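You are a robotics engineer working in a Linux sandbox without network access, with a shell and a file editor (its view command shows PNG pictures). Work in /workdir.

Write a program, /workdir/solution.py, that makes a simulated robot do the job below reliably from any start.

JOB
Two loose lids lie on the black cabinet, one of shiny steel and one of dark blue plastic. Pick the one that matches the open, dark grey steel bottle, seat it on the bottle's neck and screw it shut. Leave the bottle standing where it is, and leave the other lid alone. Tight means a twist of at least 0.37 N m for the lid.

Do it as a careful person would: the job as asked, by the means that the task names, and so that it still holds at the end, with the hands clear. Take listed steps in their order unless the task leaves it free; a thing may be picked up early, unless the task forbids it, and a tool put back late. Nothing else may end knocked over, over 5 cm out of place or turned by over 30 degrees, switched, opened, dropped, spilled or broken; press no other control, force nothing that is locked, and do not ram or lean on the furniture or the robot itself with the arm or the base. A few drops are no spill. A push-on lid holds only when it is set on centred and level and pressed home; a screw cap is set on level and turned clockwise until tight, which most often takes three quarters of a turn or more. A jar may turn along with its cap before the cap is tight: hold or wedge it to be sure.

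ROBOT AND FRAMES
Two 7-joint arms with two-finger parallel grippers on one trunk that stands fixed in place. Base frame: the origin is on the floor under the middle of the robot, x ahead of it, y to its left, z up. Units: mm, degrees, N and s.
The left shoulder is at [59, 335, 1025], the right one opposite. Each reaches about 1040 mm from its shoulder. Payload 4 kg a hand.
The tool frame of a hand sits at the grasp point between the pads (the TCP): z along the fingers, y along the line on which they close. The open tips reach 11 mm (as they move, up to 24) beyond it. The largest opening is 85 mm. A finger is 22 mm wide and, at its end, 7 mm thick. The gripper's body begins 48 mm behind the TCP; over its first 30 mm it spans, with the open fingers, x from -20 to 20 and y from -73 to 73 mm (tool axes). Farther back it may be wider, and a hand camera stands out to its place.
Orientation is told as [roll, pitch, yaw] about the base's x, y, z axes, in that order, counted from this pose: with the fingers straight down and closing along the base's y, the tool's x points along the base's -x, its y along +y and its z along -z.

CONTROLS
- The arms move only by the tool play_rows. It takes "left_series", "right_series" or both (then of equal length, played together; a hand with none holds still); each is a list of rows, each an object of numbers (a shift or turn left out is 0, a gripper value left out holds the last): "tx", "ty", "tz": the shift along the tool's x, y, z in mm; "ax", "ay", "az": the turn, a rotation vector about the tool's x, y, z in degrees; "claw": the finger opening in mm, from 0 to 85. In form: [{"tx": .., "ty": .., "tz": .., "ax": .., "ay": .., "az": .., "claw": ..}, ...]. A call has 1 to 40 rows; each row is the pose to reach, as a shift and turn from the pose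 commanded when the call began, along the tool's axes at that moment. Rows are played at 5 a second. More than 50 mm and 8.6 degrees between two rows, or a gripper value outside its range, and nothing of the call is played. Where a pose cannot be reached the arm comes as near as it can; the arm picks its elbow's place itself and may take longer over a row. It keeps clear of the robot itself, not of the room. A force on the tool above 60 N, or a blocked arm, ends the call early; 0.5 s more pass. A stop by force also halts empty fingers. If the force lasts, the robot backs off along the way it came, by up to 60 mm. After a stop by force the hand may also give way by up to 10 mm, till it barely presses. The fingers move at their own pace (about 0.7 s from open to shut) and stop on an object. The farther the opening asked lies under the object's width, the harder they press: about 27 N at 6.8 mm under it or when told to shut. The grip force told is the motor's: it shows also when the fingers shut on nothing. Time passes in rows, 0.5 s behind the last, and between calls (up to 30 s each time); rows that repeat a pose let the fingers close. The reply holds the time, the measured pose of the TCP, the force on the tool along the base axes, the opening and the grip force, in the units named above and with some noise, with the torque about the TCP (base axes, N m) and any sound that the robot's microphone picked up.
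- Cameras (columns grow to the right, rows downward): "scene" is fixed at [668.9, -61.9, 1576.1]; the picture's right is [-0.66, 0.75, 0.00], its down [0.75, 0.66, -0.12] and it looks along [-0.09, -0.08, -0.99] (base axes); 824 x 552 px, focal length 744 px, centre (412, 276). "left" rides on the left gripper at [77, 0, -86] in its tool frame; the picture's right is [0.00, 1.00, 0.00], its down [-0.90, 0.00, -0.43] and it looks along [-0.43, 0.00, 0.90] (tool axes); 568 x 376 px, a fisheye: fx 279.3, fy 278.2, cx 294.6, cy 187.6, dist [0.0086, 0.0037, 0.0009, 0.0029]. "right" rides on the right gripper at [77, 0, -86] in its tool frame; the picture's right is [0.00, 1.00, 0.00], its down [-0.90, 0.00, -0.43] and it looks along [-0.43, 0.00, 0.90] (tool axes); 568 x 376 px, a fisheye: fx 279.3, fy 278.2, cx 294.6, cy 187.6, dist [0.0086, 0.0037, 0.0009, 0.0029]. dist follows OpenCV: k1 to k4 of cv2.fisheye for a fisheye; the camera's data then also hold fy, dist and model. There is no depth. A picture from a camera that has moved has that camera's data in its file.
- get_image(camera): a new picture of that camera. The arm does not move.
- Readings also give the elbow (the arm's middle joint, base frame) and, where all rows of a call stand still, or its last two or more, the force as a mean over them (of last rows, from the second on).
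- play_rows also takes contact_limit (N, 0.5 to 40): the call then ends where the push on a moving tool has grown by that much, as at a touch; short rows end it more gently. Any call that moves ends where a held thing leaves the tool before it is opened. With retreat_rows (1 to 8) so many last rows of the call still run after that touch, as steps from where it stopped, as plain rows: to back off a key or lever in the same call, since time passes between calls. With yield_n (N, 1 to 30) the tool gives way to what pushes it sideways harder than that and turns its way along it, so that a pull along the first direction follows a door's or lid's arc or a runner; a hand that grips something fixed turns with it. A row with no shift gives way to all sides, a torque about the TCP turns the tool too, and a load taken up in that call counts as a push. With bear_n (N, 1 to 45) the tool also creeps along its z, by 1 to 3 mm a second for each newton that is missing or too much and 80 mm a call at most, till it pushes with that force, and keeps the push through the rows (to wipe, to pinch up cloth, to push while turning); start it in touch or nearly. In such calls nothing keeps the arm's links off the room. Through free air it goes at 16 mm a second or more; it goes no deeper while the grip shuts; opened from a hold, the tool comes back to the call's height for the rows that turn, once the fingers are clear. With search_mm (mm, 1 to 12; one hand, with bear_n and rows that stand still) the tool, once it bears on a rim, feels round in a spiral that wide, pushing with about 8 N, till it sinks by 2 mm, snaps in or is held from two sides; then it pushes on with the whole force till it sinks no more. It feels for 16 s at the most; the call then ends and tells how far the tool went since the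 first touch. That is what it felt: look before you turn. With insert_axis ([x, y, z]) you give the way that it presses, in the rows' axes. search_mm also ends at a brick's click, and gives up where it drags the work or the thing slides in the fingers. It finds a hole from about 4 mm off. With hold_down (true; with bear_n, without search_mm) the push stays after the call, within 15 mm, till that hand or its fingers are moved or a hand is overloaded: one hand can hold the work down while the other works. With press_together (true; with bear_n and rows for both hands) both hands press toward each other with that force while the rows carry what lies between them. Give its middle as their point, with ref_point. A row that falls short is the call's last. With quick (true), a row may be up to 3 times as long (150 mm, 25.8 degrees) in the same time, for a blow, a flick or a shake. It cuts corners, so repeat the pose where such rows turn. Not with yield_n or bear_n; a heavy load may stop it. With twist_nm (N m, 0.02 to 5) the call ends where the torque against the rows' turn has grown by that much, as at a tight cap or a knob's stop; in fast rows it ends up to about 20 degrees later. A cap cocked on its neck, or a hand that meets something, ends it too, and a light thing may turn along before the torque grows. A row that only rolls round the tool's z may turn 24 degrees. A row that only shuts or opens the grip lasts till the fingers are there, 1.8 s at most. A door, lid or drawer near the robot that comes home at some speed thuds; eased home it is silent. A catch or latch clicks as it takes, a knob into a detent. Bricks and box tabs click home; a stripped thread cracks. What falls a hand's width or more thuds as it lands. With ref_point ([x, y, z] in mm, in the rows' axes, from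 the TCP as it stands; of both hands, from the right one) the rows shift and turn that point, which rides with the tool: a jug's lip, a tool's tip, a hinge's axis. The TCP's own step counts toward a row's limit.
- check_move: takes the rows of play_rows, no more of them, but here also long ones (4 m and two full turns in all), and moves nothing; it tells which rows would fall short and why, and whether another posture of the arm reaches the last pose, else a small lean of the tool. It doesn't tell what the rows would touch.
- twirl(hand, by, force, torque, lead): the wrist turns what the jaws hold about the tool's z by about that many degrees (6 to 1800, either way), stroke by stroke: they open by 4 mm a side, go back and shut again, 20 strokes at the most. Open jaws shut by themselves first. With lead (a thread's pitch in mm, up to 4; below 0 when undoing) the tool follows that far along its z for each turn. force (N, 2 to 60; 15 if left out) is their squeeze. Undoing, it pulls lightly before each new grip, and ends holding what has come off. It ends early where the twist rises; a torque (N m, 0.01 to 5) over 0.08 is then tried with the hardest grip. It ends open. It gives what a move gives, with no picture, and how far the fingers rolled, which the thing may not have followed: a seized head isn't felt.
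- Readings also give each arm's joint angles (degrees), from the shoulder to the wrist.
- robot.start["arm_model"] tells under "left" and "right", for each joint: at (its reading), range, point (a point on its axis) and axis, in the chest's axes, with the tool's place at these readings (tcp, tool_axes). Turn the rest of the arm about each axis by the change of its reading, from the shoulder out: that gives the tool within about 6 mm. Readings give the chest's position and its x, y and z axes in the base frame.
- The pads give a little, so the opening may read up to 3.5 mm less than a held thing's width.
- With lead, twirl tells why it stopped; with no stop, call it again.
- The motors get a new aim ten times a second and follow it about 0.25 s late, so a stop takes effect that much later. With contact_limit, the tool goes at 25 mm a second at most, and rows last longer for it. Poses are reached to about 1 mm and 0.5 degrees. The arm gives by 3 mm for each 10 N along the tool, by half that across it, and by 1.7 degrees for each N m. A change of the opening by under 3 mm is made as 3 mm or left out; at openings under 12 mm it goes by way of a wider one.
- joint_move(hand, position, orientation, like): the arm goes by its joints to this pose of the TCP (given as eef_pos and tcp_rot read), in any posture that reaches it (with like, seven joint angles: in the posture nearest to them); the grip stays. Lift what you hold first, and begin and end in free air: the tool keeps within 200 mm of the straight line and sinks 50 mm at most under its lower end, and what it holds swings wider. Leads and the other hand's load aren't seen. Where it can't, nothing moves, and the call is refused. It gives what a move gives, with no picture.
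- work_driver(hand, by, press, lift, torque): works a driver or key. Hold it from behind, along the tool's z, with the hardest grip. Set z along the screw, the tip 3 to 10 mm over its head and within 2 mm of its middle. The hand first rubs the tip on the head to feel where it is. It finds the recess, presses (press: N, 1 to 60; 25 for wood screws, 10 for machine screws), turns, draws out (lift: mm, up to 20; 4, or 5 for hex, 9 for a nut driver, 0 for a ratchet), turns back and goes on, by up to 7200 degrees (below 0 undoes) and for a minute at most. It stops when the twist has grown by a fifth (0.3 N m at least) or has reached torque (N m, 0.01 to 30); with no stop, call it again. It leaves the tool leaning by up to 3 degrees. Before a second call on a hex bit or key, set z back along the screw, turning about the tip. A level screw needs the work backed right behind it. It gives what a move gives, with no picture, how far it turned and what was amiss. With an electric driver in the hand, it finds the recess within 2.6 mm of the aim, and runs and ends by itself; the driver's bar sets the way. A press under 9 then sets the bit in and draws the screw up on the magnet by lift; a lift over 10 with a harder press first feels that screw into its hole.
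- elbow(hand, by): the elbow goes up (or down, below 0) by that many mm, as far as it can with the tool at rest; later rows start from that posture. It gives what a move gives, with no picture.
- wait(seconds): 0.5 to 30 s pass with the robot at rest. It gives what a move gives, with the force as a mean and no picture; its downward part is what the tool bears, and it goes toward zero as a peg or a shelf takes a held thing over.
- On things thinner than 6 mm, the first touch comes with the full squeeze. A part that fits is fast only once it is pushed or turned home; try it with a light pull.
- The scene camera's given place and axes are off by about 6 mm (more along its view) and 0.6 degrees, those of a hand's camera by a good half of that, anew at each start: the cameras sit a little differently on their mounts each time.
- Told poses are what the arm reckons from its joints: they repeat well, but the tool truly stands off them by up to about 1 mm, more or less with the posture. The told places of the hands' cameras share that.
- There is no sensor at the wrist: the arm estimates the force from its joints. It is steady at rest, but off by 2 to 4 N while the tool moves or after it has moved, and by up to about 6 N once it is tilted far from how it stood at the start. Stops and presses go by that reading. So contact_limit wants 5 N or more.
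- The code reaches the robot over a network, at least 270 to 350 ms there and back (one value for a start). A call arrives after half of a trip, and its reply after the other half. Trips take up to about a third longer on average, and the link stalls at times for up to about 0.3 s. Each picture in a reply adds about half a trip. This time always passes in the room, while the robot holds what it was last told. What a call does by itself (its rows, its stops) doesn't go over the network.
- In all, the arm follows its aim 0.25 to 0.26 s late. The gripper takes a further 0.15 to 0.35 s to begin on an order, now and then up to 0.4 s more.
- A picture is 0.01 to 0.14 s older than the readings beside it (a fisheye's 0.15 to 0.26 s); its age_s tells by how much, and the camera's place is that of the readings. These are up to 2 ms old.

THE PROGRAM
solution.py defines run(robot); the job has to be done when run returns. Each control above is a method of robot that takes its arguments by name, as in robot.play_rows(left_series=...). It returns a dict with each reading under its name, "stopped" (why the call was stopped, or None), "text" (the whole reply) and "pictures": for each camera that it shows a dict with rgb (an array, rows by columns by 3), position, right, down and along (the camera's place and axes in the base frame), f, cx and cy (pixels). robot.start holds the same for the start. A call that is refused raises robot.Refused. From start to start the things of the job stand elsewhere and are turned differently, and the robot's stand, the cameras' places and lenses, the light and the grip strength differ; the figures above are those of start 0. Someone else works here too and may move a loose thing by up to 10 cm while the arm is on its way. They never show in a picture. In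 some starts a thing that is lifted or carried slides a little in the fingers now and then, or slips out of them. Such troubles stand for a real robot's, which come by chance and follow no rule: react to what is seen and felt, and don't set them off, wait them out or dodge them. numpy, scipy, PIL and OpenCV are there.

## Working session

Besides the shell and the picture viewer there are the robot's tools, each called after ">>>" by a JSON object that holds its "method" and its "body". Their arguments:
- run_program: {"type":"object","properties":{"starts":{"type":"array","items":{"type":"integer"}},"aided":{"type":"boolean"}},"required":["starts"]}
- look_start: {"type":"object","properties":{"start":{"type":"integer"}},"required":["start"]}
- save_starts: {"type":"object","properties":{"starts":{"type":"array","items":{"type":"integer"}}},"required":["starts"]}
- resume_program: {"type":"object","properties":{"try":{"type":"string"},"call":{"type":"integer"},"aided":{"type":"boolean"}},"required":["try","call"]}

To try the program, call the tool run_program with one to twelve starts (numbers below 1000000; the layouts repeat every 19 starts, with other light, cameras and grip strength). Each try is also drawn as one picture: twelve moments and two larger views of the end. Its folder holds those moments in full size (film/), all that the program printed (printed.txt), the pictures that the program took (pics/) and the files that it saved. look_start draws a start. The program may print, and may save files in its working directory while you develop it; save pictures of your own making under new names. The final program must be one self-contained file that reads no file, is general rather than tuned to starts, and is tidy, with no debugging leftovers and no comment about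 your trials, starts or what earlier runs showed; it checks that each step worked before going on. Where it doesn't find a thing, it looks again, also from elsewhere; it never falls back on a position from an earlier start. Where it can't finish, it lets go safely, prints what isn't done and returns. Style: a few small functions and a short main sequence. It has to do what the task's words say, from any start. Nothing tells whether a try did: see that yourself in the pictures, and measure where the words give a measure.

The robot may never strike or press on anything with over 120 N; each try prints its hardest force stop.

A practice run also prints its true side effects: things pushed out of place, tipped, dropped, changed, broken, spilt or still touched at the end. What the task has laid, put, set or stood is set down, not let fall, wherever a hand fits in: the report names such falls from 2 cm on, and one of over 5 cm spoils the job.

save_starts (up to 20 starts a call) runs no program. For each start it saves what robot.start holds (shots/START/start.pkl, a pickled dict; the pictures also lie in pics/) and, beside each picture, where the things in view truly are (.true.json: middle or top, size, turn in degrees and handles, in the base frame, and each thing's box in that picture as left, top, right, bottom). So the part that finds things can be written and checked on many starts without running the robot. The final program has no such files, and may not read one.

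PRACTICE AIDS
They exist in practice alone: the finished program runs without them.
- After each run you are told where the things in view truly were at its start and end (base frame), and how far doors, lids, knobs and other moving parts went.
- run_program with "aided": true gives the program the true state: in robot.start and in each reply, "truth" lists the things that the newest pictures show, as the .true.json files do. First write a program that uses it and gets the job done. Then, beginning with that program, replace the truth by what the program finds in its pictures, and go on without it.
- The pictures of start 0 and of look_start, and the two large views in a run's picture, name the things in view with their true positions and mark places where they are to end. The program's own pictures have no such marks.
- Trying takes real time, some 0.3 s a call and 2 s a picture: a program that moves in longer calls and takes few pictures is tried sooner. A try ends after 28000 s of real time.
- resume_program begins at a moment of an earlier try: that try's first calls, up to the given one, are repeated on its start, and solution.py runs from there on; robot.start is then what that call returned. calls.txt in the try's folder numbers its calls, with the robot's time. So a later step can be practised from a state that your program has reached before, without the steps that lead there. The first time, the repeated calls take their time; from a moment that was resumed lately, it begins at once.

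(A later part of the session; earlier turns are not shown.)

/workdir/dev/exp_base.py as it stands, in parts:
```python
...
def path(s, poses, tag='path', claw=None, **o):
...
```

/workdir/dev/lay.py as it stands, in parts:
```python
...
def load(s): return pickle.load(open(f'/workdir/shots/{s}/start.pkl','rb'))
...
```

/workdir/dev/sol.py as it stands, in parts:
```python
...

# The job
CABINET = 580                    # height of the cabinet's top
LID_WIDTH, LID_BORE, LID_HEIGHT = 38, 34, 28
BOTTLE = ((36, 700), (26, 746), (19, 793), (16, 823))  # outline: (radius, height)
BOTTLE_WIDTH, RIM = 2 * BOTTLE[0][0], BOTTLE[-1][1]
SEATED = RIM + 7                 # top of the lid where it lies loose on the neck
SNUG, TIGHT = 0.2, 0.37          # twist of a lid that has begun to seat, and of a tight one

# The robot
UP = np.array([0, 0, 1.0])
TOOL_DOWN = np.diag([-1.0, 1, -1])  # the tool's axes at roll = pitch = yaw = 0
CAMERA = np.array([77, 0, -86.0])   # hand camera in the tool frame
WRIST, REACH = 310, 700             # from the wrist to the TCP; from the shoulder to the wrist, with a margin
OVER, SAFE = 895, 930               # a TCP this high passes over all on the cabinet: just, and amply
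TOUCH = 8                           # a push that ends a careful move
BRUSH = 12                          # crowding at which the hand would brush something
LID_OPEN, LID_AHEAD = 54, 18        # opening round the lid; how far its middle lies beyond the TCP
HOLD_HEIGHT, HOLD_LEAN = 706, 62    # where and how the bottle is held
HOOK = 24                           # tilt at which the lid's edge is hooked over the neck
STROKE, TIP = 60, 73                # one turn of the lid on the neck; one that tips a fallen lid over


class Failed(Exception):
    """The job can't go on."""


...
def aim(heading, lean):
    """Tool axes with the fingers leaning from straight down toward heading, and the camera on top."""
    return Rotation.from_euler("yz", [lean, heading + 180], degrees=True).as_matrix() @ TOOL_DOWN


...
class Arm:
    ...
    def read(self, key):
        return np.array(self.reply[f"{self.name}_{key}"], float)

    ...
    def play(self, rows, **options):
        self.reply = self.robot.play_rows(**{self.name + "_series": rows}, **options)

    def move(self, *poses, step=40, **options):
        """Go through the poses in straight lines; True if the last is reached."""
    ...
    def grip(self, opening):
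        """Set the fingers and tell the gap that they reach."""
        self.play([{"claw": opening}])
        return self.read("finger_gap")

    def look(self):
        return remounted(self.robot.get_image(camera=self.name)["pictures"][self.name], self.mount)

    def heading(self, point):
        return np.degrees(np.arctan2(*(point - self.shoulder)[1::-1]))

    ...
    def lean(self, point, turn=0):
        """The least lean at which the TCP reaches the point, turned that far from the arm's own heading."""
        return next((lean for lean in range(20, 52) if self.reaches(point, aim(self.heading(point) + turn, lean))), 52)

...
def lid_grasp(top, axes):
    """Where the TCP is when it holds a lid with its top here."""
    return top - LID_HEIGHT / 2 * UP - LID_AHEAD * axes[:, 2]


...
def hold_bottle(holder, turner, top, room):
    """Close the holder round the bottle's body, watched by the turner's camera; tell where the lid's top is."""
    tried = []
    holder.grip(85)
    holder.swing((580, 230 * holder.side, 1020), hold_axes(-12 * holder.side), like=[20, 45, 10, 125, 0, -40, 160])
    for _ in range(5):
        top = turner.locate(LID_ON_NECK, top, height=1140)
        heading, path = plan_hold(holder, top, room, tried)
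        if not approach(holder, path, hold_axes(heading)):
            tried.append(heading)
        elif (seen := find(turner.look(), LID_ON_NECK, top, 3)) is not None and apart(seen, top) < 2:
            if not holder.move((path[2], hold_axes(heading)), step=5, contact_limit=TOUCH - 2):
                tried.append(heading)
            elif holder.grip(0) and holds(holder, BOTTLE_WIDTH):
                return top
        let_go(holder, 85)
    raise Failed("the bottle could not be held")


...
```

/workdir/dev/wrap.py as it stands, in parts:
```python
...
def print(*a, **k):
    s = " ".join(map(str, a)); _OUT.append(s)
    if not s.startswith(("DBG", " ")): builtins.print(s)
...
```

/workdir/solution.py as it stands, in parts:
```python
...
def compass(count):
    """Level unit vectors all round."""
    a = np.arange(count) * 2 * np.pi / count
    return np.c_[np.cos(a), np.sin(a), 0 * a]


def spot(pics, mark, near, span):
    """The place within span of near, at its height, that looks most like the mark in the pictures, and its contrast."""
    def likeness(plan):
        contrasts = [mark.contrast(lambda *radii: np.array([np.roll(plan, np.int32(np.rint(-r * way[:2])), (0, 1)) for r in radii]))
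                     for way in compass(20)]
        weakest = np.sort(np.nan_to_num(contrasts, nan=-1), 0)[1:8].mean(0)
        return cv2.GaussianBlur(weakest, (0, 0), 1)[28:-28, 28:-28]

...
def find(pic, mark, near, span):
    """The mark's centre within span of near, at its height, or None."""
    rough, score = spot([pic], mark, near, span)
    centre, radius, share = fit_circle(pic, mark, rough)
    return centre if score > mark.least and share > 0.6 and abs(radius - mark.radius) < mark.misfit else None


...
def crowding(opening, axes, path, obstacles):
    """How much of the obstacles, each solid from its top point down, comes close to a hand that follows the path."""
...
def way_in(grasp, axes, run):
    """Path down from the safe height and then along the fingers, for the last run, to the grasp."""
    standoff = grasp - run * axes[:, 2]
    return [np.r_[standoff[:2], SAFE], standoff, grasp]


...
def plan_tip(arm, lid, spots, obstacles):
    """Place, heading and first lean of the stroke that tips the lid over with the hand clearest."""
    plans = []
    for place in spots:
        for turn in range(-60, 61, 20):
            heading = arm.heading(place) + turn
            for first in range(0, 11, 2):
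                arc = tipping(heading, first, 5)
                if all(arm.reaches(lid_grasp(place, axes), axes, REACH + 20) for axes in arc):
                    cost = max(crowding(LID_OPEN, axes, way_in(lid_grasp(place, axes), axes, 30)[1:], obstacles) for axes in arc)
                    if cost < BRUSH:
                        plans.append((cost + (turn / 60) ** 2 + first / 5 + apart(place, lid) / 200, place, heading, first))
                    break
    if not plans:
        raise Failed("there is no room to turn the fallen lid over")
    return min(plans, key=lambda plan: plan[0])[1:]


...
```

```bash
cd /workdir && cat > dev/exp_more.py <<'E'

def _run(robot):
    turner, holder = Arm(robot, "left"), Arm(robot, "right")
    def twist():
        return np.array([turner.reply["left_torque"][2], -turner.reply["right_torque"][2]])
    def yaws():
        r = robot.get_image(camera="left")
        return [(t['name'][:3], t['yaw'], t['centre']) for t in r.get('truth', []) if t['name'] == 'steel bottle' or t.get('size') == [38, 38, 28]]
    top = turner.goal[0] + 14 * UP + 18 * turner.goal[1][:, 2]
    own = turner.heading(top); lean = turner.lean(top, STROKE / 2)
    arc = [aim(heading, lean) for heading in own + np.linspace(STROKE / 2, -STROKE / 2, 9)]
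    poses = [(lid_grasp(top, axes), axes) for axes in arc]
    turner.move(poses[0])
    print(yaws())
    for n in (3, 3, 3, 3, 5, 5, 9, 9):
        turner.grip(0); before = twist()
        turner.move(*poses[1:n])
        loaded = twist()
        turner.play([{}] * 5); later = twist()
        turner.grip(LID_OPEN - 6)
        free = twist()
        print(n, 'before', before, 'net', (loaded - free).round(2), 'later', (later - free).round(2), yaws())
        turner.move(poses[0])
E
cat dev/sol.py dev/wrap.py dev/exp_more.py > solution.py
```

```text
(no output)
```

>>> {"method": "resume_program", "body": {"try": "031_start105", "call": 93, "aided": true}}

```text
start 105: the program ran to its end; ended at 280 s after 50 calls; force stops 0; side effects: flask is still touched; picture: runs/032_start105/film.png
truly, at the start (base frame, mm): steel bottle middle [796.0, -60.0, 701.0], turned 33.0 degrees; leather camera bag flap middle [598.0, 223.0, 784.0], turned to 41.8 degrees (shut 0.0, open 120.0); filament printer power switch middle [520.0, -449.0, 741.0], turned to -0.0 degrees (shut 0.0, open 36.0); filament printer home button middle [498.0, -483.0, 737.0], slid to -0.0 (shut 0.0, open 2.0); print head middle [716.0, -573.0, 990.0], slid to 0.0 (shut 0.0, open 240.0); filament printer load button middle [476.0, -505.0, 737.0], slid to -0.0 (shut 0.0, open 2.0); spray bottle trigger middle [869.0, -296.0, 800.0], turned to -0.0 degrees (shut 0.0, open 20.0); filament printer unload button middle [454.0, -527.0, 737.0], slid to -0.0 (shut 0.0, open 2.0); lid middle [792.0, 170.0, 741.0], turned -45.0 degrees; leather camera bag middle [598.0, 223.0, 655.0], turned -43.0 degrees; filament printer file button middle [432.0, -549.0, 737.0], slid to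 -0.0 (shut 0.0, open 2.0); build plate middle [548.0, -618.0, 784.0], turned -135.0 degrees; camera bag strap middle [525.0, 154.0, 604.0]; spray bottle middle [842.0, -283.0, 712.0], turned 155.0 degrees; heated bed middle [555.0, -625.0, 777.0], slid to 0.0 (shut 0.0, open 170.0); filament printer print button middle [410.0, -571.0, 737.0], slid to -0.0 (shut 0.0, open 2.0)
truly, at the end (base frame, mm): steel bottle middle [796.0, -57.0, 702.0], turned 35.0 degrees; lid middle [796.0, -57.0, 813.0], turned 52.0 degrees; grease tub middle [898.0, -77.0, 605.0], turned -45.0 degrees; lid middle [793.0, -184.0, 586.0], turned -45.0 degrees; small glass jar middle [921.0, 56.0, 634.0], turned -45.0 degrees; small glass jar middle [965.0, 11.0, 634.0], turned -45.0 degrees; wall hook middle [966.0, -148.0, 587.0], turned -45.0 degrees; spray bottle middle [842.0, -283.0, 712.0], turned 155.0 degrees; small glass jar middle [1008.0, -31.0, 634.0], turned -45.0 degrees; lid middle [792.0, 170.0, 741.0], turned -45.0 degrees; rubbing alcohol bottle middle [792.0, 170.0, 663.0], turned -45.0 degrees; spray bottle trigger middle [869.0, -296.0, 800.0], turned to -0.0 degrees (shut 0.0, open 20.0); lint roller middle [1047.0, -99.0, 683.0], turned -45.0 degrees; glass of soil middle [1090.0, 70.0, 818.0], turned -45.0 degrees; leather camera bag flap middle [598.0, 223.0, 784.0], turned to 41.8 degrees (shut 0.0, open 120.0); leather camera bag middle [598.0, 223.0, 655.0], turned -43.0 degrees
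truly, parts that move: leather camera bag flap turns from 0 (shut) to 120 (open) degrees: 41.8 at the start, 41.8 to 41.8 on the way, 41.8 at the end; filament printer power switch turns from 0 (shut) to 36 (open) degrees: -0 at the start, -0 to -0 on the way, -0 at the end; filament printer home button slides from 0 (shut) to 2 (open) mm: -0 at the start, -0 to -0 on the way, -0 at the end; print head slides from 0 (shut) to 240 (open) mm: 0 at the start, 0 to 0 on the way, 0 at the end; filament printer load button slides from 0 (shut) to 2 (open) mm: -0 at the start, -0 to -0 on the way, -0 at the end; spray bottle trigger turns from 0 (shut) to 20 (open) degrees: -0 at the start, -0 to -0 on the way, -0 at the end; filament printer unload button slides from 0 (shut) to 2 (open) mm: -0 at the start, -0 to -0 on the way, -0 at the end; filament printer file button slides from 0 (shut) to 2 (open) mm: -0 at the start, -0 to -0 on the way, -0 at the end
[('ste', 35.0, [796.0, -57.0, 702.0]), ('lid', 52.0, [796.0, -57.0, 813.0])]
3 before [ 0.02 -0.  ] net [0.69 0.6 ] later [0.65 0.56] [('ste', 35.0, [796.0, -56.0, 702.0]), ('lid', 52.0, [796.0, -57.0, 813.0])]
3 before [ 0.17 -0.14] net [0.5 0.5] later [0.41 0.41] [('ste', 35.0, [796.0, -57.0, 702.0]), ('lid', 52.0, [796.0, -57.0, 813.0])]
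3 before [ 0.01 -0.17] net [0.47 0.55] later [0.39 0.49] [('ste', 35.0, [796.0, -56.0, 702.0]), ('lid', 52.0, [796.0, -57.0, 813.0])]
3 before [ 0.15 -0.17] net [0.45 0.36] later [0.33 0.26] [('ste', 35.0, [796.0, -56.0, 702.0]), ('lid', 52.0, [796.0, -57.0, 813.0])]
5 before [0.13 0.01] net [0.88 0.44] later [0.8  0.41] [('ste', 35.0, [796.0, -57.0, 702.0]), ('lid', 52.0, [796.0, -57.0, 813.0])]
5 before [-0.07  0.03] net [0.62 0.68] later [0.64 0.66] [('ste', 35.0, [796.0, -57.0, 702.0]), ('lid', 52.0, [796.0, -58.0, 813.0])]
9 before [-0.01 -0.12] net [0.65 0.68] later [0.57 0.7 ] [('ste', 35.0, [795.0, -56.0, 702.0]), ('lid', 52.0, [796.0, -57.0, 813.0])]
9 before [-0.01 -0.08] net [0.62 0.57] later [0.54 0.5 ] [('ste', 35.0, [795.0, -56.0, 702.0]), ('lid', 52.0, [796.0, -57.0, 813.0])]
```

```bash
cd /workdir && cp dev/sol.py dev/sol_v4.py && python - <<'E'
import re
s=open('dev/sol.py').read()
s=''.join(l for l in s.splitlines(True) if 'DBG' not in l)
assert s.endswith("    turner.look()\n")
s=s[:-len("    turner.look()\n")]
a=s.index("# The job\n"); b=s.index("class Failed")
s=s[:a]+'''# The job
CABINET = 580                        # height of the cabinet's top
LID_WIDTH, LID_BORE, LID_HEIGHT = 38, 34, 28
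BOTTLE = ((36, 700), (26, 746), (19, 793), (16, 823))  # outline: (radius, height)
BOTTLE_WIDTH, RIM = 2 * BOTTLE[0][0], BOTTLE[-1][1]
SEATED = RIM + 7                     # top of the lid where it lies loose on the neck
SNUG, TIGHT = 0.2, 0.37              # twist of a lid that has begun to seat, and of a tight one

# The robot
UP = np.array([0, 0, 1.0])
TOOL_DOWN = np.diag([-1.0, 1, -1])   # the tool's axes at roll = pitch = yaw = 0
CAMERA = np.array([77, 0, -86.0])    # hand camera in the tool frame
WRIST, REACH = 310, 700              # from the wrist to the TCP; from the shoulder to the wrist, with a margin
OVER, SAFE = 895, 930                # a TCP this high passes over all on the cabinet: just, and amply
TOUCH = 8                            # a push that ends a careful move
BRUSH = 12                           # crowding at which the hand would brush something
LID_OPEN, LID_AHEAD = 54, 18         # opening round the lid; how far its middle lies beyond the TCP
HOLD_HEIGHT, HOLD_LEAN = 706, 62     # where and how the bottle is held
HOOK = 24                            # tilt at which the lid's edge is hooked over the neck
STROKE, TIP = 60, 73                 # one turn of the lid on the neck; one that tips a fallen lid over


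'''+s[b:]
open('dev/final.py','w').write(s)
E
python -m pyflakes dev/final.py 2>&1 | head; awk '{ if (length($0)>125) print FILENAME": "FNR": "length($0) }' dev/final.py; wc -l dev/final.py; grep -n "print\|open(" dev/final.py; cp dev/final.py solution.py; tail -22 solution.py
```

```text
python3.13: No module named pyflakes
dev/final.py: 92: 132
dev/final.py: 360: 129
670 dev/final.py
665:        print("Done: the lid is screwed tight.")
667:        print(f"Not done, the bottle is not shut tight: {trouble}.")
        span = 130 if find(pic, NECK, neck, 130) is None else 10
        if (top := find(pic, LID_ON_NECK, np.r_[neck[:2], SEATED], span)) is not None:
            return top
    raise Failed("the lid could not be seated on the neck")


def run(robot):
    left, right = Arm(robot, "left"), Arm(robot, "right")
    lid, neck = glance(robot, (left, right))
    turner, holder = (right, left) if neck[1] < -90 else (left, right)
    try:
        park(holder)
        lid, neck, room, spots = survey(turner, lid, neck)
        top = bring_lid(turner, lid, neck, room, spots)
        top = hold_bottle(holder, turner, top, room)
        screw_tight(turner, holder, top)
        print("Done: the lid is screwed tight.")
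    except (Failed, robot.Refused) as trouble:
        print(f"Not done, the bottle is not shut tight: {trouble}.")
    let_go(turner, LID_OPEN)
    turner.move((turner.goal[0] + (-100, 60 * turner.side, 70), turner.goal[1]))
    let_go(holder, 85)
```

```bash
cd /workdir && python - <<'E'
s=open('dev/final.py').read()
old='''    def likeness(plan):
        contrasts = [mark.contrast(lambda *radii: np.array([np.roll(plan, np.int32(np.rint(-r * way[:2])), (0, 1)) for r in radii]))
                     for way in compass(20)]
'''
new='''    def along(plan, way):
        return lambda *radii: np.array([np.roll(plan, np.int32(np.rint(-r * way[:2])), (0, 1)) for r in radii])

    def likeness(plan):
        contrasts = [mark.contrast(along(plan, way)) for way in compass(20)]
'''
assert old in s; s=s.replace(old,new)
old='''                    cost = max(crowding(LID_OPEN, axes, way_in(lid_grasp(place, axes), axes, 30)[1:], obstacles) for axes in arc)
'''
new='''                    cost = max(crowding(LID_OPEN, axes, way_in(lid_grasp(place, axes), axes, 30)[1:], obstacles)
                               for axes in arc)
'''
assert old in s; s=s.replace(old,new)
open('dev/final.py','w').write(s)
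E
cp dev/final.py solution.py && python - <<'E'
import sys, pickle, numpy as np
sys.path.insert(0,'/workdir'); sys.path.insert(0,'/workdir/dev')
import solution as S, sol as O
log,_=pickle.load(open('/workdir/runs/031_start105/log.pkl','rb'))
pic=log[10][3]; near=np.array([640,-50,608.])
print(S.find(pic,S.LID,near,130), O.find(pic,O.LID,near,130))
E
awk '{ if (length($0)>120) print FNR": "length($0) }' solution.py
```

```text
[635.73333333 -54.51666667 608.        ] [635.73333333 -54.51666667 608.        ]
214: 123
245: 123
365: 124
494: 123
```

>>> {"method": "run_program", "body": {"starts": [108,109,110,111,112,113,114,115,116,117,118,119]}}

```text
start 108: the program ran to its end; ended at 214 s after 107 calls; force stops 0; side effects: none; picture: runs/033_start108/film.png
truly, at the start (base frame, mm): steel bottle middle [689.0, -92.0, 701.0], turned -137.0 degrees; leather camera bag flap middle [598.0, 223.0, 784.0], turned to 41.8 degrees (shut 0.0, open 120.0); filament printer power switch middle [520.0, -449.0, 741.0], turned to -0.0 degrees (shut 0.0, open 36.0); filament printer home button middle [498.0, -483.0, 737.0], slid to -0.0 (shut 0.0, open 2.0); printer second feed tube middle [636.0, -615.0, 1096.0]; filament printer load button middle [476.0, -505.0, 737.0], slid to -0.0 (shut 0.0, open 2.0); printer feed tube middle [646.0, -619.0, 1125.0]; filament printer unload button middle [454.0, -527.0, 737.0], slid to -0.0 (shut 0.0, open 2.0); print head middle [716.0, -573.0, 990.0], slid to 0.0 (shut 0.0, open 240.0); filament printer file button middle [432.0, -549.0, 737.0], slid to -0.0 (shut 0.0, open 2.0); printer print head cable middle [669.0, -629.0, 1130.0]; lid middle [792.0, 170.0, 741.0], turned -45.0 degrees; leather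 camera bag middle [598.0, 223.0, 655.0], turned -43.0 degrees; filament printer print button middle [410.0, -571.0, 737.0], slid to -0.0 (shut 0.0, open 2.0); build plate middle [548.0, -618.0, 784.0], turned -135.0 degrees; filament printer stop button middle [388.0, -593.0, 737.0], slid to -0.0 (shut 0.0, open 2.0)
truly, at the end (base frame, mm): steel bottle middle [686.0, -89.0, 701.0], turned -144.0 degrees; lid middle [686.0, -89.0, 812.0], turned 48.0 degrees; leather camera bag flap middle [598.0, 223.0, 784.0], turned to 41.8 degrees (shut 0.0, open 120.0); lid middle [792.0, 170.0, 741.0], turned -45.0 degrees; lid middle [785.0, -134.0, 586.0], turned -45.0 degrees; rubbing alcohol bottle middle [792.0, 170.0, 663.0], turned -45.0 degrees; leather camera bag middle [598.0, 223.0, 655.0], turned -43.0 degrees; filament printer power switch middle [520.0, -449.0, 741.0], turned to -0.0 degrees (shut 0.0, open 36.0); spray bottle middle [842.0, -283.0, 712.0], turned 155.0 degrees; camera bag strap middle [525.0, 154.0, 604.0]; grease tub middle [898.0, -77.0, 605.0], turned -45.0 degrees; filament printer home button middle [498.0, -483.0, 737.0], slid to -0.0 (shut 0.0, open 2.0); small glass jar middle [921.0, 56.0, 634.0], turned -45.0 degrees; print head middle [716.0, -573.0, 990.0], slid to 0.0 (shut 0.0, open 240.0)
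truly, parts that move: leather camera bag flap turns from 0 (shut) to 120 (open) degrees: 41.8 at the start, 41.8 to 41.8 on the way, 41.8 at the end; filament printer power switch turns from 0 (shut) to 36 (open) degrees: -0 at the start, -0 to -0 on the way, -0 at the end; filament printer home button slides from 0 (shut) to 2 (open) mm: -0 at the start, -0 to -0 on the way, -0 at the end; filament printer load button slides from 0 (shut) to 2 (open) mm: -0 at the start, -0 to -0 on the way, -0 at the end; filament printer unload button slides from 0 (shut) to 2 (open) mm: -0 at the start, -0 to -0 on the way, -0 at the end; print head slides from 0 (shut) to 240 (open) mm: 0 at the start, 0 to 0 on the way, 0 at the end; filament printer file button slides from 0 (shut) to 2 (open) mm: -0 at the start, -0 to -0 on the way, -0 at the end; filament printer print button slides from 0 (shut) to 2 (open) mm: -0 at the start, -0 to -0 on the way, -0 at the end
Done: the lid is screwed tight.

start 109: the program ran to its end; ended at 208 s after 99 calls; force stops 0; side effects: none; picture: runs/033_start109/film.png
truly, at the start (base frame, mm): steel bottle middle [802.0, -4.0, 701.0], turned -112.0 degrees; leather camera bag flap middle [598.0, 223.0, 784.0], turned to 41.8 degrees (shut 0.0, open 120.0); filament printer power switch middle [520.0, -449.0, 741.0], turned to -0.0 degrees (shut 0.0, open 36.0); filament printer home button middle [498.0, -483.0, 737.0], slid to -0.0 (shut 0.0, open 2.0); spray bottle trigger middle [869.0, -296.0, 800.0], turned to -0.0 degrees (shut 0.0, open 20.0); filament printer load button middle [476.0, -505.0, 737.0], slid to -0.0 (shut 0.0, open 2.0); print head middle [716.0, -573.0, 990.0], slid to 0.0 (shut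 0.0, open 240.0); leather camera bag middle [598.0, 223.0, 655.0], turned -43.0 degrees; lid middle [792.0, 170.0, 741.0], turned -45.0 degrees; filament printer unload button middle [454.0, -527.0, 737.0], slid to -0.0 (shut 0.0, open 2.0); spray bottle middle [842.0, -283.0, 712.0], turned 155.0 degrees; camera bag strap middle [525.0, 154.0, 604.0]; filament printer file button middle [432.0, -549.0, 737.0], slid to -0.0 (shut 0.0, open 2.0); lid middle [641.0, -61.0, 594.0], turned -45.0 degrees; build plate middle [548.0, -618.0, 784.0], turned -135.0 degrees; heated bed middle [555.0, -625.0, 777.0], slid to 0.0 (shut 0.0, open 170.0)
truly, at the end (base frame, mm): steel bottle middle [801.0, -3.0, 701.0], turned -110.0 degrees; lid middle [801.0, -3.0, 812.0], turned 56.0 degrees; lid middle [792.0, 170.0, 741.0], turned -45.0 degrees; leather camera bag flap middle [598.0, 223.0, 784.0], turned to 41.8 degrees (shut 0.0, open 120.0); spray bottle trigger middle [869.0, -296.0, 800.0], turned to -0.0 degrees (shut 0.0, open 20.0); air conditioner louver middle [945.0, 280.0, 1055.0], slid to 0.0 (shut 0.0, open 30.0); rubbing alcohol bottle middle [792.0, 170.0, 663.0], turned -45.0 degrees; spray bottle middle [842.0, -283.0, 712.0], turned 155.0 degrees; small glass jar middle [921.0, 56.0, 634.0], turned -45.0 degrees; grease tub middle [898.0, -77.0, 605.0], turned -45.0 degrees; lid middle [796.0, -188.0, 586.0], turned -45.0 degrees; small glass jar middle [965.0, 11.0, 634.0], turned -45.0 degrees; glass of soil middle [1090.0, 70.0, 818.0], turned -45.0 degrees; air conditioner warmer button middle [1074.0, 166.0, 921.0], slid to -0.0 (shut 0.0, open 2.0); air conditioner cooler button middle [1074.0, 166.0, 887.0], slid to -0.0 (shut 0.0, open 2.0);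 air conditioner mode button middle [1074.0, 166.0, 853.0], slid to -0.0 (shut 0.0, open 2.0)
truly, parts that move: leather camera bag flap turns from 0 (shut) to 120 (open) degrees: 41.8 at the start, 41.8 to 41.8 on the way, 41.8 at the end; filament printer power switch turns from 0 (shut) to 36 (open) degrees: -0 at the start, -0 to -0 on the way, -0 at the end; filament printer home button slides from 0 (shut) to 2 (open) mm: -0 at the start, -0 to -0 on the way, -0 at the end; spray bottle trigger turns from 0 (shut) to 20 (open) degrees: -0 at the start, -0 to -0 on the way, -0 at the end; filament printer load button slides from 0 (shut) to 2 (open) mm: -0 at the start, -0 to -0 on the way, -0 at the end; print head slides from 0 (shut) to 240 (open) mm: 0 at the start, 0 to 0 on the way, 0 at the end; filament printer unload button slides from 0 (shut) to 2 (open) mm: -0 at the start, -0 to -0 on the way, -0 at the end; filament printer file button slides from 0 (shut) to 2 (open) mm: -0 at the start, -0 to -0 on the way, -0 at the end
Done: the lid is screwed tight.

start 110: the program ran to its end; ended at 196 s after 95 calls; force stops 0; side effects: none; picture: runs/033_start110/film.png
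truly, at the start (base frame, mm): steel bottle middle [792.0, -169.0, 701.0], turned -59.0 degrees; leather camera bag flap middle [633.0, 258.0, 784.0], turned to 41.8 degrees (shut 0.0, open 120.0); filament printer power switch middle [555.0, -413.0, 741.0], turned to -0.0 degrees (shut 0.0, open 36.0); filament printer home button middle [533.0, -448.0, 737.0], slid to -0.0 (shut 0.0, open 2.0); filament printer load button middle [511.0, -470.0, 737.0], slid to -0.0 (shut 0.0, open 2.0); filament printer unload button middle [490.0, -492.0, 737.0], slid to -0.0 (shut 0.0, open 2.0); filament printer file button middle [468.0, -514.0, 737.0], slid to -0.0 (shut 0.0, open 2.0); printer second feed tube middle [671.0, -580.0, 1096.0]; print head middle [751.0, -537.0, 990.0], slid to 0.0 (shut 0.0, open 240.0); filament printer print button middle [446.0, -536.0, 737.0], slid to -0.0 (shut 0.0, open 2.0); leather camera bag middle [633.0, 258.0, 655.0], turned -43.0 degrees; lid middle [827.0, 205.0, 741.0], turned -45.0 degrees; filament printer stop button middle [424.0, -558.0, 737.0], slid to -0.0 (shut 0.0, open 2.0); camera bag strap middle [560.0, 189.0, 604.0]; build plate middle [583.0, -583.0, 784.0], turned -135.0 degrees; heated bed middle [591.0, -590.0, 777.0], slid to 0.0 (shut 0.0, open 170.0)
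truly, at the end (base frame, mm): steel bottle middle [793.0, -168.0, 701.0], turned -57.0 degrees; lid middle [793.0, -168.0, 813.0], turned 31.0 degrees; spray bottle middle [877.0, -248.0, 712.0], turned 155.0 degrees; print head middle [751.0, -537.0, 990.0], slid to 0.0 (shut 0.0, open 240.0); filament printer power switch middle [555.0, -413.0, 741.0], turned to -0.0 degrees (shut 0.0, open 36.0); lid middle [840.0, -79.0, 586.0], turned -45.0 degrees; filament spool middle [1024.0, -303.0, 790.0], turned -172.0 degrees; filament printer home button middle [533.0, -448.0, 737.0], slid to -0.0 (shut 0.0, open 2.0); lid middle [827.0, 205.0, 741.0], turned -45.0 degrees; grease tub middle [933.0, -42.0, 605.0], turned -45.0 degrees; filament printer load button middle [511.0, -470.0, 737.0], slid to -0.0 (shut 0.0, open 2.0); filament printer unload button middle [490.0, -492.0, 737.0], slid to -0.0 (shut 0.0, open 2.0); leather camera bag flap middle [633.0, 258.0, 784.0], turned to 41.8 degrees (shut 0.0, open 120.0); wall hook middle [1001.0, -112.0, 587.0], turned -45.0 degrees; build plate middle [583.0, -583.0, 784.0], turned -135.0 degrees; small glass jar middle [956.0, 91.0, 634.0], turned -45.0 degrees
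truly, parts that move: leather camera bag flap turns from 0 (shut) to 120 (open) degrees: 41.8 at the start, 41.8 to 41.8 on the way, 41.8 at the end; filament printer power switch turns from 0 (shut) to 36 (open) degrees: -0 at the start, -0 to -0 on the way, -0 at the end; filament printer home button slides from 0 (shut) to 2 (open) mm: -0 at the start, -0 to -0 on the way, -0 at the end; filament printer load button slides from 0 (shut) to 2 (open) mm: -0 at the start, -0 to -0 on the way, -0 at the end; filament printer unload button slides from 0 (shut) to 2 (open) mm: -0 at the start, -0 to -0 on the way, -0 at the end; filament printer file button slides from 0 (shut) to 2 (open) mm: -0 at the start, -0 to -0 on the way, -0 at the end; print head slides from 0 (shut) to 240 (open) mm: 0 at the start, 0 to 0 on the way, 0 at the end; filament printer print button slides from 0 (shut) to 2 (open) mm: -0 at the start, -0 to -0 on the way, -0 at the end
Done: the lid is screwed tight.

start 111: the program ran to its end; ended at 202 s after 99 calls; force stops 0; side effects: none; picture: runs/033_start111/film.png
truly, at the start (base frame, mm): steel bottle middle [779.0, 19.0, 701.0], turned 93.0 degrees; leather camera bag flap middle [633.0, 258.0, 784.0], turned to 41.8 degrees (shut 0.0, open 120.0); filament printer power switch middle [555.0, -413.0, 741.0], turned to -0.0 degrees (shut 0.0, open 36.0); filament printer home button middle [533.0, -448.0, 737.0], slid to -0.0 (shut 0.0, open 2.0); filament printer load button middle [511.0, -470.0, 737.0], slid to -0.0 (shut 0.0, open 2.0); filament printer unload button middle [490.0, -492.0, 737.0], slid to -0.0 (shut 0.0, open 2.0); leather camera bag middle [633.0, 258.0, 655.0], turned -43.0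 degrees; print head middle [751.0, -537.0, 990.0], slid to -0.0 (shut 0.0, open 240.0)
truly, at the end (base frame, mm): steel bottle middle [780.0, 17.0, 701.0], turned 93.0 degrees; lid middle [780.0, 17.0, 813.0], turned 45.0 degrees; leather camera bag flap middle [633.0, 258.0, 784.0], turned to 41.8 degrees (shut 0.0, open 120.0); lid middle [827.0, 205.0, 741.0], turned -45.0 degrees; spray bottle trigger middle [904.0, -261.0, 800.0], turned to -0.0 degrees (shut 0.0, open 20.0); lid middle [826.0, -93.0, 586.0], turned -45.0 degrees; spray bottle middle [877.0, -248.0, 712.0], turned 155.0 degrees; rubbing alcohol bottle middle [827.0, 205.0, 663.0], turned -45.0 degrees; air conditioner louver middle [980.0, 315.0, 1055.0], slid to 0.0 (shut 0.0, open 30.0); grease tub middle [933.0, -42.0, 605.0], turned -45.0 degrees; leather camera bag middle [633.0, 258.0, 655.0], turned -43.0 degrees; small glass jar middle [956.0, 91.0, 634.0], turned -45.0 degrees; camera bag strap middle [560.0, 189.0, 604.0]; small glass jar middle [1001.0, 46.0, 634.0], turned -45.0 degrees; filament spool middle [1024.0, -303.0, 790.0], turned -172.0 degrees; glass of soil middle [1126.0, 105.0, 818.0], turned -45.0 degrees
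truly, parts that move: leather camera bag flap turns from 0 (shut) to 120 (open) degrees: 41.8 at the start, 41.8 to 41.8 on the way, 41.8 at the end; filament printer power switch turns from 0 (shut) to 36 (open) degrees: -0 at the start, -0 to -0 on the way, -0 at the end; filament printer home button slides from 0 (shut) to 2 (open) mm: -0 at the start, -0 to -0 on the way, -0 at the end; filament printer load button slides from 0 (shut) to 2 (open) mm: -0 at the start, -0 to -0 on the way, -0 at the end; filament printer unload button slides from 0 (shut) to 2 (open) mm: -0 at the start, -0 to -0 on the way, -0 at the end; print head slides from 0 (shut) to 240 (open) mm: -0 at the start, -0 to -0 on the way, -0 at the end; filament printer file button slides from 0 (shut) to 2 (open) mm: -0 at the start, -0 to -0 on the way, -0 at the end; filament printer print button slides from 0 (shut) to 2 (open) mm: -0 at the start, -0 to -0 on the way, -0 at the end
Done: the lid is screwed tight.

start 112: the program ran to its end; ended at 195 s after 99 calls; force stops 0; side effects: none; picture: runs/033_start112/film.png
truly, at the start (base frame, mm): steel bottle middle [674.0, -109.0, 701.0], turned -127.0 degrees; print head middle [680.0, -537.0, 990.0], slid to -0.0 (shut 0.0, open 240.0); filament printer power switch middle [484.0, -413.0, 741.0], turned to -0.0 degrees (shut 0.0, open 36.0); filament printer home button middle [463.0, -448.0, 737.0], slid to -0.0 (shut 0.0, open 2.0); filament printer load button middle [441.0, -470.0, 737.0], slid to -0.0 (shut 0.0, open 2.0); leather camera bag flap middle [562.0, 258.0, 784.0], turned to 41.8 degrees (shut 0.0, open 120.0); filament printer unload button middle [419.0, -492.0, 737.0], slid to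 -0.0 (shut 0.0, open 2.0); build plate middle [513.0, -583.0, 784.0], turned -135.0 degrees; heated bed middle [520.0, -590.0, 777.0], slid to 0.0 (shut 0.0, open 170.0); filament printer file button middle [397.0, -514.0, 737.0], slid to -0.0 (shut 0.0, open 2.0); spray bottle trigger middle [834.0, -261.0, 800.0], turned to -0.0 degrees (shut 0.0, open 20.0); filament printer print button middle [375.0, -536.0, 737.0], slid to -0.0 (shut 0.0, open 2.0); printer gantry middle [592.0, -700.0, 993.0], slid to 0.1 (shut 0.0, open 139.0); filament printer stop button middle [353.0, -558.0, 737.0], slid to -0.0 (shut 0.0, open 2.0); filament printer middle [559.0, -650.0, 1007.0], turned -135.0 degrees; spray bottle middle [806.0, -248.0, 712.0], turned 155.0 degrees
truly, at the end (base frame, mm): steel bottle middle [674.0, -109.0, 701.0], turned -125.0 degrees; lid middle [674.0, -109.0, 812.0], turned 47.0 degrees; lid middle [757.0, 205.0, 741.0], turned -45.0 degrees; spray bottle middle [806.0, -248.0, 712.0], turned 155.0 degrees; leather camera bag flap middle [562.0, 258.0, 784.0], turned to 41.8 degrees (shut 0.0, open 120.0); filament printer power switch middle [484.0, -413.0, 741.0], turned to -0.0 degrees (shut 0.0, open 36.0); lid middle [758.0, -150.0, 586.0], turned -45.0 degrees; print head middle [680.0, -537.0, 990.0], slid to -0.0 (shut 0.0, open 240.0); filament printer home button middle [463.0, -448.0, 737.0], slid to -0.0 (shut 0.0, open 2.0); grease tub middle [863.0, -42.0, 605.0], turned -45.0 degrees; rubbing alcohol bottle middle [757.0, 205.0, 663.0], turned -45.0 degrees; filament printer load button middle [441.0, -470.0, 737.0], slid to -0.0 (shut 0.0, open 2.0); leather camera bag middle [562.0, 258.0, 655.0], turned -43.0 degrees; small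 glass jar middle [885.0, 91.0, 634.0], turned -45.0 degrees; camera bag strap middle [489.0, 189.0, 604.0]; filament spool middle [954.0, -303.0, 790.0], turned -172.0 degrees
truly, parts that move: print head slides from 0 (shut) to 240 (open) mm: -0 at the start, -0 to -0 on the way, -0 at the end; filament printer power switch turns from 0 (shut) to 36 (open) degrees: -0 at the start, -0 to -0 on the way, -0 at the end; filament printer home button slides from 0 (shut) to 2 (open) mm: -0 at the start, -0 to -0 on the way, -0 at the end; filament printer load button slides from 0 (shut) to 2 (open) mm: -0 at the start, -0 to -0 on the way, -0 at the end; leather camera bag flap turns from 0 (shut) to 120 (open) degrees: 41.8 at the start, 41.8 to 41.8 on the way, 41.8 at the end; filament printer unload button slides from 0 (shut) to 2 (open) mm: -0 at the start, -0 to -0 on the way, -0 at the end; heated bed slides from 0 (shut) to 170 (open) mm: 0 at the start, 0 to 0 on the way, 0 at the end; filament printer file button slides from 0 (shut) to 2 (open) mm: -0 at the start, -0 to -0 on the way, -0 at the end
Done: the lid is screwed tight.

start 113: the program ran to its end; ended at 214 s after 101 calls; force stops 0; side effects: none; picture: runs/033_start113/film.png
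truly, at the start (base frame, mm): steel bottle middle [733.0, -68.0, 701.0], turned 80.0 degrees; leather camera bag flap middle [598.0, 223.0, 784.0], turned to 41.8 degrees (shut 0.0, open 120.0); filament printer power switch middle [520.0, -449.0, 741.0], turned to -0.0 degrees (shut 0.0, open 36.0); filament printer home button middle [498.0, -483.0, 737.0], slid to -0.0 (shut 0.0, open 2.0); filament printer load button middle [476.0, -505.0, 737.0], slid to -0.0 (shut 0.0, open 2.0); print head middle [716.0, -573.0, 990.0], slid to -0.0 (shut 0.0, open 240.0); leather camera bag middle [598.0, 223.0, 655.0], turned -43.0 degrees; filament printer unload button middle [454.0, -527.0, 737.0], slid to -0.0 (shut 0.0, open 2.0); printer second feed tube middle [636.0, -615.0, 1096.0]; lid middle [792.0, 170.0, 741.0], turned -45.0 degrees; filament printer file button middle [432.0, -549.0, 737.0], slid to -0.0 (shut 0.0, open 2.0); spray bottle trigger middle [869.0, -296.0, 800.0], turned to -0.0 degrees (shut 0.0, open 20.0); camera bag strap middle [525.0, 154.0, 604.0]
truly, at the end (base frame, mm): steel bottle middle [734.0, -68.0, 701.0], turned 71.0 degrees; lid middle [734.0, -68.0, 812.0], turned -9.0 degrees; spray bottle trigger middle [869.0, -296.0, 800.0], turned to -0.0 degrees (shut 0.0, open 20.0); leather camera bag flap middle [598.0, 223.0, 784.0], turned to 41.8 degrees (shut 0.0, open 120.0); lid middle [792.0, 170.0, 741.0], turned -45.0 degrees; spray bottle middle [842.0, -283.0, 712.0], turned 155.0 degrees; lid middle [822.0, -97.0, 586.0], turned -45.0 degrees; grease tub middle [898.0, -77.0, 605.0], turned -45.0 degrees; rubbing alcohol bottle middle [792.0, 170.0, 663.0], turned -45.0 degrees; filament spool middle [989.0, -338.0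, 790.0], turned -172.0 degrees; small glass jar middle [921.0, 56.0, 634.0], turned -45.0 degrees; leather camera bag middle [598.0, 223.0, 655.0], turned -43.0 degrees; filament printer power switch middle [520.0, -449.0, 741.0], turned to -0.0 degrees (shut 0.0, open 36.0); air conditioner louver middle [945.0, 280.0, 1055.0], slid to 0.0 (shut 0.0, open 30.0); small glass jar middle [965.0, 11.0, 634.0], turned -45.0 degrees; camera bag strap middle [525.0, 154.0, 604.0]
truly, parts that move: leather camera bag flap turns from 0 (shut) to 120 (open) degrees: 41.8 at the start, 41.8 to 41.8 on the way, 41.8 at the end; filament printer power switch turns from 0 (shut) to 36 (open) degrees: -0 at the start, -0 to -0 on the way, -0 at the end; filament printer home button slides from 0 (shut) to 2 (open) mm: -0 at the start, -0 to -0 on the way, -0 at the end; filament printer load button slides from 0 (shut) to 2 (open) mm: -0 at the start, -0 to -0 on the way, -0 at the end; print head slides from 0 (shut) to 240 (open) mm: -0 at the start, -0 to -0 on the way, -0 at the end; filament printer unload button slides from 0 (shut) to 2 (open) mm: -0 at the start, -0 to -0 on the way, -0 at the end; filament printer file button slides from 0 (shut) to 2 (open) mm: -0 at the start, -0 to -0 on the way, -0 at the end; spray bottle trigger turns from 0 (shut) to 20 (open) degrees: -0 at the start, -0 to -0 on the way, -0 at the end
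Done: the lid is screwed tight.

start 114: the program ran to its end; ended at 196 s after 95 calls; force stops 0; side effects: none; picture: runs/033_start114/film.png
truly, at the start (base frame, mm): steel bottle middle [731.0, -56.0, 701.0], turned -174.0 degrees; leather camera bag flap middle [598.0, 223.0, 784.0], turned to 41.8 degrees (shut 0.0, open 120.0); filament printer power switch middle [520.0, -449.0, 741.0], turned to -0.0 degrees (shut 0.0, open 36.0); filament printer home button middle [498.0, -483.0, 737.0], slid to -0.0 (shut 0.0, open 2.0); print head middle [716.0, -573.0, 990.0], slid to 0.0 (shut 0.0, open 240.0); filament printer load button middle [476.0, -505.0, 737.0], slid to -0.0 (shut 0.0, open 2.0); filament printer unload button middle [454.0, -527.0, 737.0], slid to -0.0 (shut 0.0, open 2.0); filament printer file button middle [432.0, -549.0, 737.0], slid to -0.0 (shut 0.0, open 2.0); build plate middle [548.0, -618.0, 784.0], turned -135.0 degrees; heated bed middle [555.0, -625.0, 777.0], slid to 0.0 (shut 0.0, open 170.0); spray bottle trigger middle [869.0, -296.0, 800.0], turned to -0.0 degrees (shut 0.0, open 20.0); filament printer print button middle [410.0, -571.0, 737.0], slid to -0.0 (shut 0.0, open 2.0); leather camera bag middle [598.0, 223.0, 655.0], turned -43.0 degrees; filament printer stop button middle [388.0, -593.0, 737.0], slid to -0.0 (shut 0.0, open 2.0); lid middle [792.0, 170.0, 741.0], turned -45.0 degrees; spray bottle middle [842.0, -283.0, 712.0], turned 155.0 degrees
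truly, at the end (base frame, mm): steel bottle middle [730.0, -55.0, 701.0], turned -172.0 degrees; lid middle [730.0, -55.0, 813.0], turned 39.0 degrees; leather camera bag flap middle [598.0, 223.0, 784.0], turned to 41.8 degrees (shut 0.0, open 120.0); spray bottle trigger middle [869.0, -296.0, 800.0], turned to -0.0 degrees (shut 0.0, open 20.0); lid middle [792.0, 170.0, 741.0], turned -45.0 degrees; spray bottle middle [842.0, -283.0, 712.0], turned 155.0 degrees; lid middle [788.0, -131.0, 586.0], turned -45.0 degrees; rubbing alcohol bottle middle [792.0, 170.0, 663.0], turned -45.0 degrees; grease tub middle [898.0, -77.0, 605.0], turned -45.0 degrees; leather camera bag middle [598.0, 223.0, 655.0], turned -43.0 degrees; small glass jar middle [921.0, 56.0, 634.0], turned -45.0 degrees; air conditioner louver middle [945.0, 280.0, 1055.0], slid to 0.0 (shut 0.0, open 30.0); camera bag strap middle [525.0, 154.0, 604.0]; filament spool middle [989.0, -338.0, 790.0], turned -172.0 degrees; filament printer power switch middle [520.0, -449.0, 741.0], turned to -0.0 degrees (shut 0.0, open 36.0); small glass jar middle [965.0, 11.0, 634.0], turned -45.0 degrees
truly, parts that move: leather camera bag flap turns from 0 (shut) to 120 (open) degrees: 41.8 at the start, 41.8 to 41.8 on the way, 41.8 at the end; filament printer power switch turns from 0 (shut) to 36 (open) degrees: -0 at the start, -0 to -0 on the way, -0 at the end; filament printer home button slides from 0 (shut) to 2 (open) mm: -0 at the start, -0 to -0 on the way, -0 at the end; print head slides from 0 (shut) to 240 (open) mm: 0 at the start, 0 to 0 on the way, 0 at the end; filament printer load button slides from 0 (shut) to 2 (open) mm: -0 at the start, -0 to -0 on the way, -0 at the end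; filament printer unload button slides from 0 (shut) to 2 (open) mm: -0 at the start, -0 to -0 on the way, -0 at the end; filament printer file button slides from 0 (shut) to 2 (open) mm: -0 at the start, -0 to -0 on the way, -0 at the end; heated bed slides from 0 (shut) to 170 (open) mm: 0 at the start, 0 to 0 on the way, 0 at the end
Done: the lid is screwed tight.

start 115: the program ran to its end; ended at 197 s after 99 calls; force stops 0; side effects: none; picture: runs/033_start115/film.png
truly, at the start (base frame, mm): steel bottle middle [760.0, -177.0, 701.0], turned -141.0 degrees; leather camera bag flap middle [598.0, 223.0, 784.0], turned to 41.8 degrees (shut 0.0, open 120.0); filament printer power switch middle [520.0, -449.0, 741.0], turned to -0.0 degrees (shut 0.0, open 36.0); print head middle [716.0, -573.0, 990.0], slid to 0.0 (shut 0.0, open 240.0); filament printer home button middle [498.0, -483.0, 737.0], slid to -0.0 (shut 0.0, open 2.0); filament printer load button middle [476.0, -505.0, 737.0], slid to -0.0 (shut 0.0, open 2.0); filament printer unload button middle [454.0, -527.0, 737.0], slid to -0.0 (shut 0.0, open 2.0); filament printer file button middle [432.0, -549.0, 737.0], slid to -0.0 (shut 0.0, open 2.0); build plate middle [548.0, -618.0, 784.0], turned -135.0 degrees; heated bed middle [555.0, -625.0, 777.0], slid to 0.0 (shut 0.0, open 170.0); filament printer print button middle [410.0, -571.0, 737.0], slid to -0.0 (shut 0.0, open 2.0); lid middle [792.0, 170.0, 741.0], turned -45.0 degrees; filament printer stop button middle [388.0, -593.0, 737.0], slid to -0.0 (shut 0.0, open 2.0); leather camera bag middle [598.0, 223.0, 655.0], turned -43.0 degrees; spray bottle trigger middle [869.0, -296.0, 800.0],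 turned to -0.0 degrees (shut 0.0, open 20.0); printer gantry middle [627.0, -735.0, 993.0], slid to 0.1 (shut 0.0, open 139.0)
truly, at the end (base frame, mm): steel bottle middle [760.0, -177.0, 701.0], turned -146.0 degrees; lid middle [760.0, -177.0, 813.0], turned 30.0 degrees; spray bottle middle [842.0, -283.0, 712.0], turned 155.0 degrees; print head middle [716.0, -573.0, 990.0], slid to 0.0 (shut 0.0, open 240.0); lid middle [805.0, -114.0, 586.0], turned -45.0 degrees; filament printer power switch middle [520.0, -449.0, 741.0], turned to -0.0 degrees (shut 0.0, open 36.0); lid middle [792.0, 170.0, 741.0], turned -45.0 degrees; filament spool middle [989.0, -338.0, 790.0], turned -172.0 degrees; grease tub middle [898.0, -77.0, 605.0], turned -45.0 degrees; filament printer home button middle [498.0, -483.0, 737.0], slid to -0.0 (shut 0.0, open 2.0); leather camera bag flap middle [598.0, 223.0, 784.0], turned to 41.8 degrees (shut 0.0, open 120.0); small glass jar middle [921.0, 56.0, 634.0], turned -45.0 degrees; filament printer load button middle [476.0, -505.0, 737.0], slid to -0.0 (shut 0.0, open 2.0); rubbing alcohol bottle middle [792.0, 170.0, 663.0], turned -45.0 degrees; small glass jar middle [965.0, 11.0, 634.0], turned -45.0 degrees; wall hook middle [966.0, -148.0, 587.0], turned -45.0 degrees
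truly, parts that move: leather camera bag flap turns from 0 (shut) to 120 (open) degrees: 41.8 at the start, 41.8 to 41.8 on the way, 41.8 at the end; filament printer power switch turns from 0 (shut) to 36 (open) degrees: -0 at the start, -0 to -0 on the way, -0 at the end; print head slides from 0 (shut) to 240 (open) mm: 0 at the start, 0 to 0 on the way, 0 at the end; filament printer home button slides from 0 (shut) to 2 (open) mm: -0 at the start, -0 to -0 on the way, -0 at the end; filament printer load button slides from 0 (shut) to 2 (open) mm: -0 at the start, -0 to -0 on the way, -0 at the end; filament printer unload button slides from 0 (shut) to 2 (open) mm: -0 at the start, -0 to -0 on the way, -0 at the end; filament printer file button slides from 0 (shut) to 2 (open) mm: -0 at the start, -0 to -0 on the way, -0 at the end; heated bed slides from 0 (shut) to 170 (open) mm: 0 at the start, 0 to 0 on the way, 0 at the end
Done: the lid is screwed tight.

start 116: the program ran to its end; ended at 213 s after 103 calls; force stops 0; side effects: none; picture: runs/033_start116/film.png
truly, at the start (base frame, mm): steel bottle middle [772.0, 5.0, 701.0], turned -109.0 degrees; leather camera bag flap middle [598.0, 223.0, 784.0], turned to 41.8 degrees (shut 0.0, open 120.0); filament printer power switch middle [520.0, -449.0, 741.0], turned to -0.0 degrees (shut 0.0, open 36.0); filament printer home button middle [498.0, -483.0, 737.0], slid to -0.0 (shut 0.0, open 2.0); filament printer load button middle [476.0, -505.0, 737.0], slid to -0.0 (shut 0.0, open 2.0); leather camera bag middle [598.0, 223.0, 655.0], turned -43.0 degrees; lid middle [792.0, 170.0, 741.0], turned -45.0 degrees; filament printer unload button middle [454.0, -527.0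, 737.0], slid to -0.0 (shut 0.0, open 2.0); camera bag strap middle [525.0, 154.0, 604.0]; filament printer file button middle [432.0, -549.0, 737.0], slid to -0.0 (shut 0.0, open 2.0); print head middle [716.0, -573.0, 990.0], slid to 0.0 (shut 0.0, open 240.0); spray bottle trigger middle [869.0, -296.0, 800.0], turned to -0.0 degrees (shut 0.0, open 20.0); filament printer print button middle [410.0, -571.0, 737.0], slid to -0.0 (shut 0.0, open 2.0); lid middle [631.0, -51.0, 594.0], turned -45.0 degrees; earbud middle [539.0, 578.0, 779.0], turned -73.0 degrees
truly, at the end (base frame, mm): steel bottle middle [772.0, 7.0, 701.0], turned -106.0 degrees; lid middle [772.0, 7.0, 813.0], turned 59.0 degrees; leather camera bag flap middle [598.0, 223.0, 784.0], turned to 41.8 degrees (shut 0.0, open 120.0); lid middle [792.0, 170.0, 741.0], turned -45.0 degrees; spray bottle trigger middle [869.0, -296.0, 800.0], turned to -0.0 degrees (shut 0.0, open 20.0); rubbing alcohol bottle middle [792.0, 170.0, 663.0], turned -45.0 degrees; air conditioner louver middle [945.0, 280.0, 1055.0], slid to 0.0 (shut 0.0, open 30.0); spray bottle middle [842.0, -283.0, 712.0], turned 155.0 degrees; lid middle [786.0, -178.0, 586.0], turned -45.0 degrees; small glass jar middle [921.0, 56.0, 634.0], turned -45.0 degrees; grease tub middle [898.0, -77.0, 605.0], turned -45.0 degrees; leather camera bag middle [598.0, 223.0, 655.0], turned -43.0 degrees; small glass jar middle [965.0, 11.0, 634.0], turned -45.0 degrees; glass of soil middle [1090.0, 70.0, 818.0], turned -45.0 degrees; air conditioner warmer button middle [1074.0, 166.0, 921.0], slid to -0.0 (shut 0.0, open 2.0); air conditioner cooler button middle [1074.0, 166.0, 887.0], slid to -0.0 (shut 0.0, open 2.0)
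truly, parts that move: leather camera bag flap turns from 0 (shut) to 120 (open) degrees: 41.8 at the start, 41.8 to 41.8 on the way, 41.8 at the end; filament printer power switch turns from 0 (shut) to 36 (open) degrees: -0 at the start, -0 to -0 on the way, -0 at the end; filament printer home button slides from 0 (shut) to 2 (open) mm: -0 at the start, -0 to -0 on the way, -0 at the end; filament printer load button slides from 0 (shut) to 2 (open) mm: -0 at the start, -0 to -0 on the way, -0 at the end; filament printer unload button slides from 0 (shut) to 2 (open) mm: -0 at the start, -0 to -0 on the way, -0 at the end; filament printer file button slides from 0 (shut) to 2 (open) mm: -0 at the start, -0 to -0 on the way, -0 at the end; print head slides from 0 (shut) to 240 (open) mm: 0 at the start, 0 to 0 on the way, 0 at the end; spray bottle trigger turns from 0 (shut) to 20 (open) degrees: -0 at the start, -0 to -0 on the way, -0 at the end
Done: the lid is screwed tight.

start 117: the program ran to its end; ended at 447 s after 212 calls; force stops 0; side effects: none; picture: runs/033_start117/film.png
truly, at the start (base frame, mm): steel bottle middle [791.0, 17.0, 701.0], turned -150.0 degrees; leather camera bag flap middle [598.0, 223.0, 784.0], turned to 41.8 degrees (shut 0.0, open 120.0); leather camera bag middle [598.0, 223.0, 655.0], turned -43.0 degrees; lid middle [792.0, 170.0, 741.0], turned -45.0 degrees; camera bag strap middle [525.0, 154.0, 604.0]; filament printer power switch middle [520.0, -449.0, 741.0], turned to -0.0 degrees (shut 0.0, open 36.0); filament printer home button middle [498.0, -483.0, 737.0], slid to -0.0 (shut 0.0, open 2.0); spray bottle trigger middle [869.0, -296.0, 800.0], turned to -0.0 degrees (shut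 0.0, open 20.0); earbud middle [539.0, 578.0, 779.0], turned -73.0 degrees; rubbing alcohol bottle middle [792.0, 170.0, 663.0], turned -45.0 degrees; air conditioner louver middle [945.0, 280.0, 1055.0], slid to 0.0 (shut 0.0, open 30.0)
truly, at the end (base frame, mm): steel bottle middle [791.0, 17.0, 701.0], turned -150.0 degrees; lid middle [791.0, 17.0, 813.0], turned 45.0 degrees; lid middle [792.0, 170.0, 741.0], turned -45.0 degrees; leather camera bag flap middle [598.0, 223.0, 784.0], turned to 41.8 degrees (shut 0.0, open 120.0); air conditioner louver middle [945.0, 280.0, 1055.0], slid to 0.0 (shut 0.0, open 30.0); spray bottle trigger middle [869.0, -296.0, 800.0], turned to -0.0 degrees (shut 0.0, open 20.0); rubbing alcohol bottle middle [792.0, 170.0, 663.0], turned -45.0 degrees; lid middle [793.0, -126.0, 586.0], turned -45.0 degrees; small glass jar middle [921.0, 56.0, 634.0], turned -45.0 degrees; grease tub middle [898.0, -77.0, 605.0], turned -45.0 degrees; spray bottle middle [842.0, -283.0, 712.0], turned 155.0 degrees; small glass jar middle [965.0, 11.0, 634.0], turned -45.0 degrees; glass of soil middle [1090.0, 70.0, 818.0], turned -45.0 degrees; air conditioner warmer button middle [1074.0, 166.0, 921.0], slid to -0.0 (shut 0.0, open 2.0); air conditioner cooler button middle [1074.0, 166.0, 887.0], slid to -0.0 (shut 0.0, open 2.0); leather camera bag middle [598.0, 223.0, 655.0], turned -43.0 degrees
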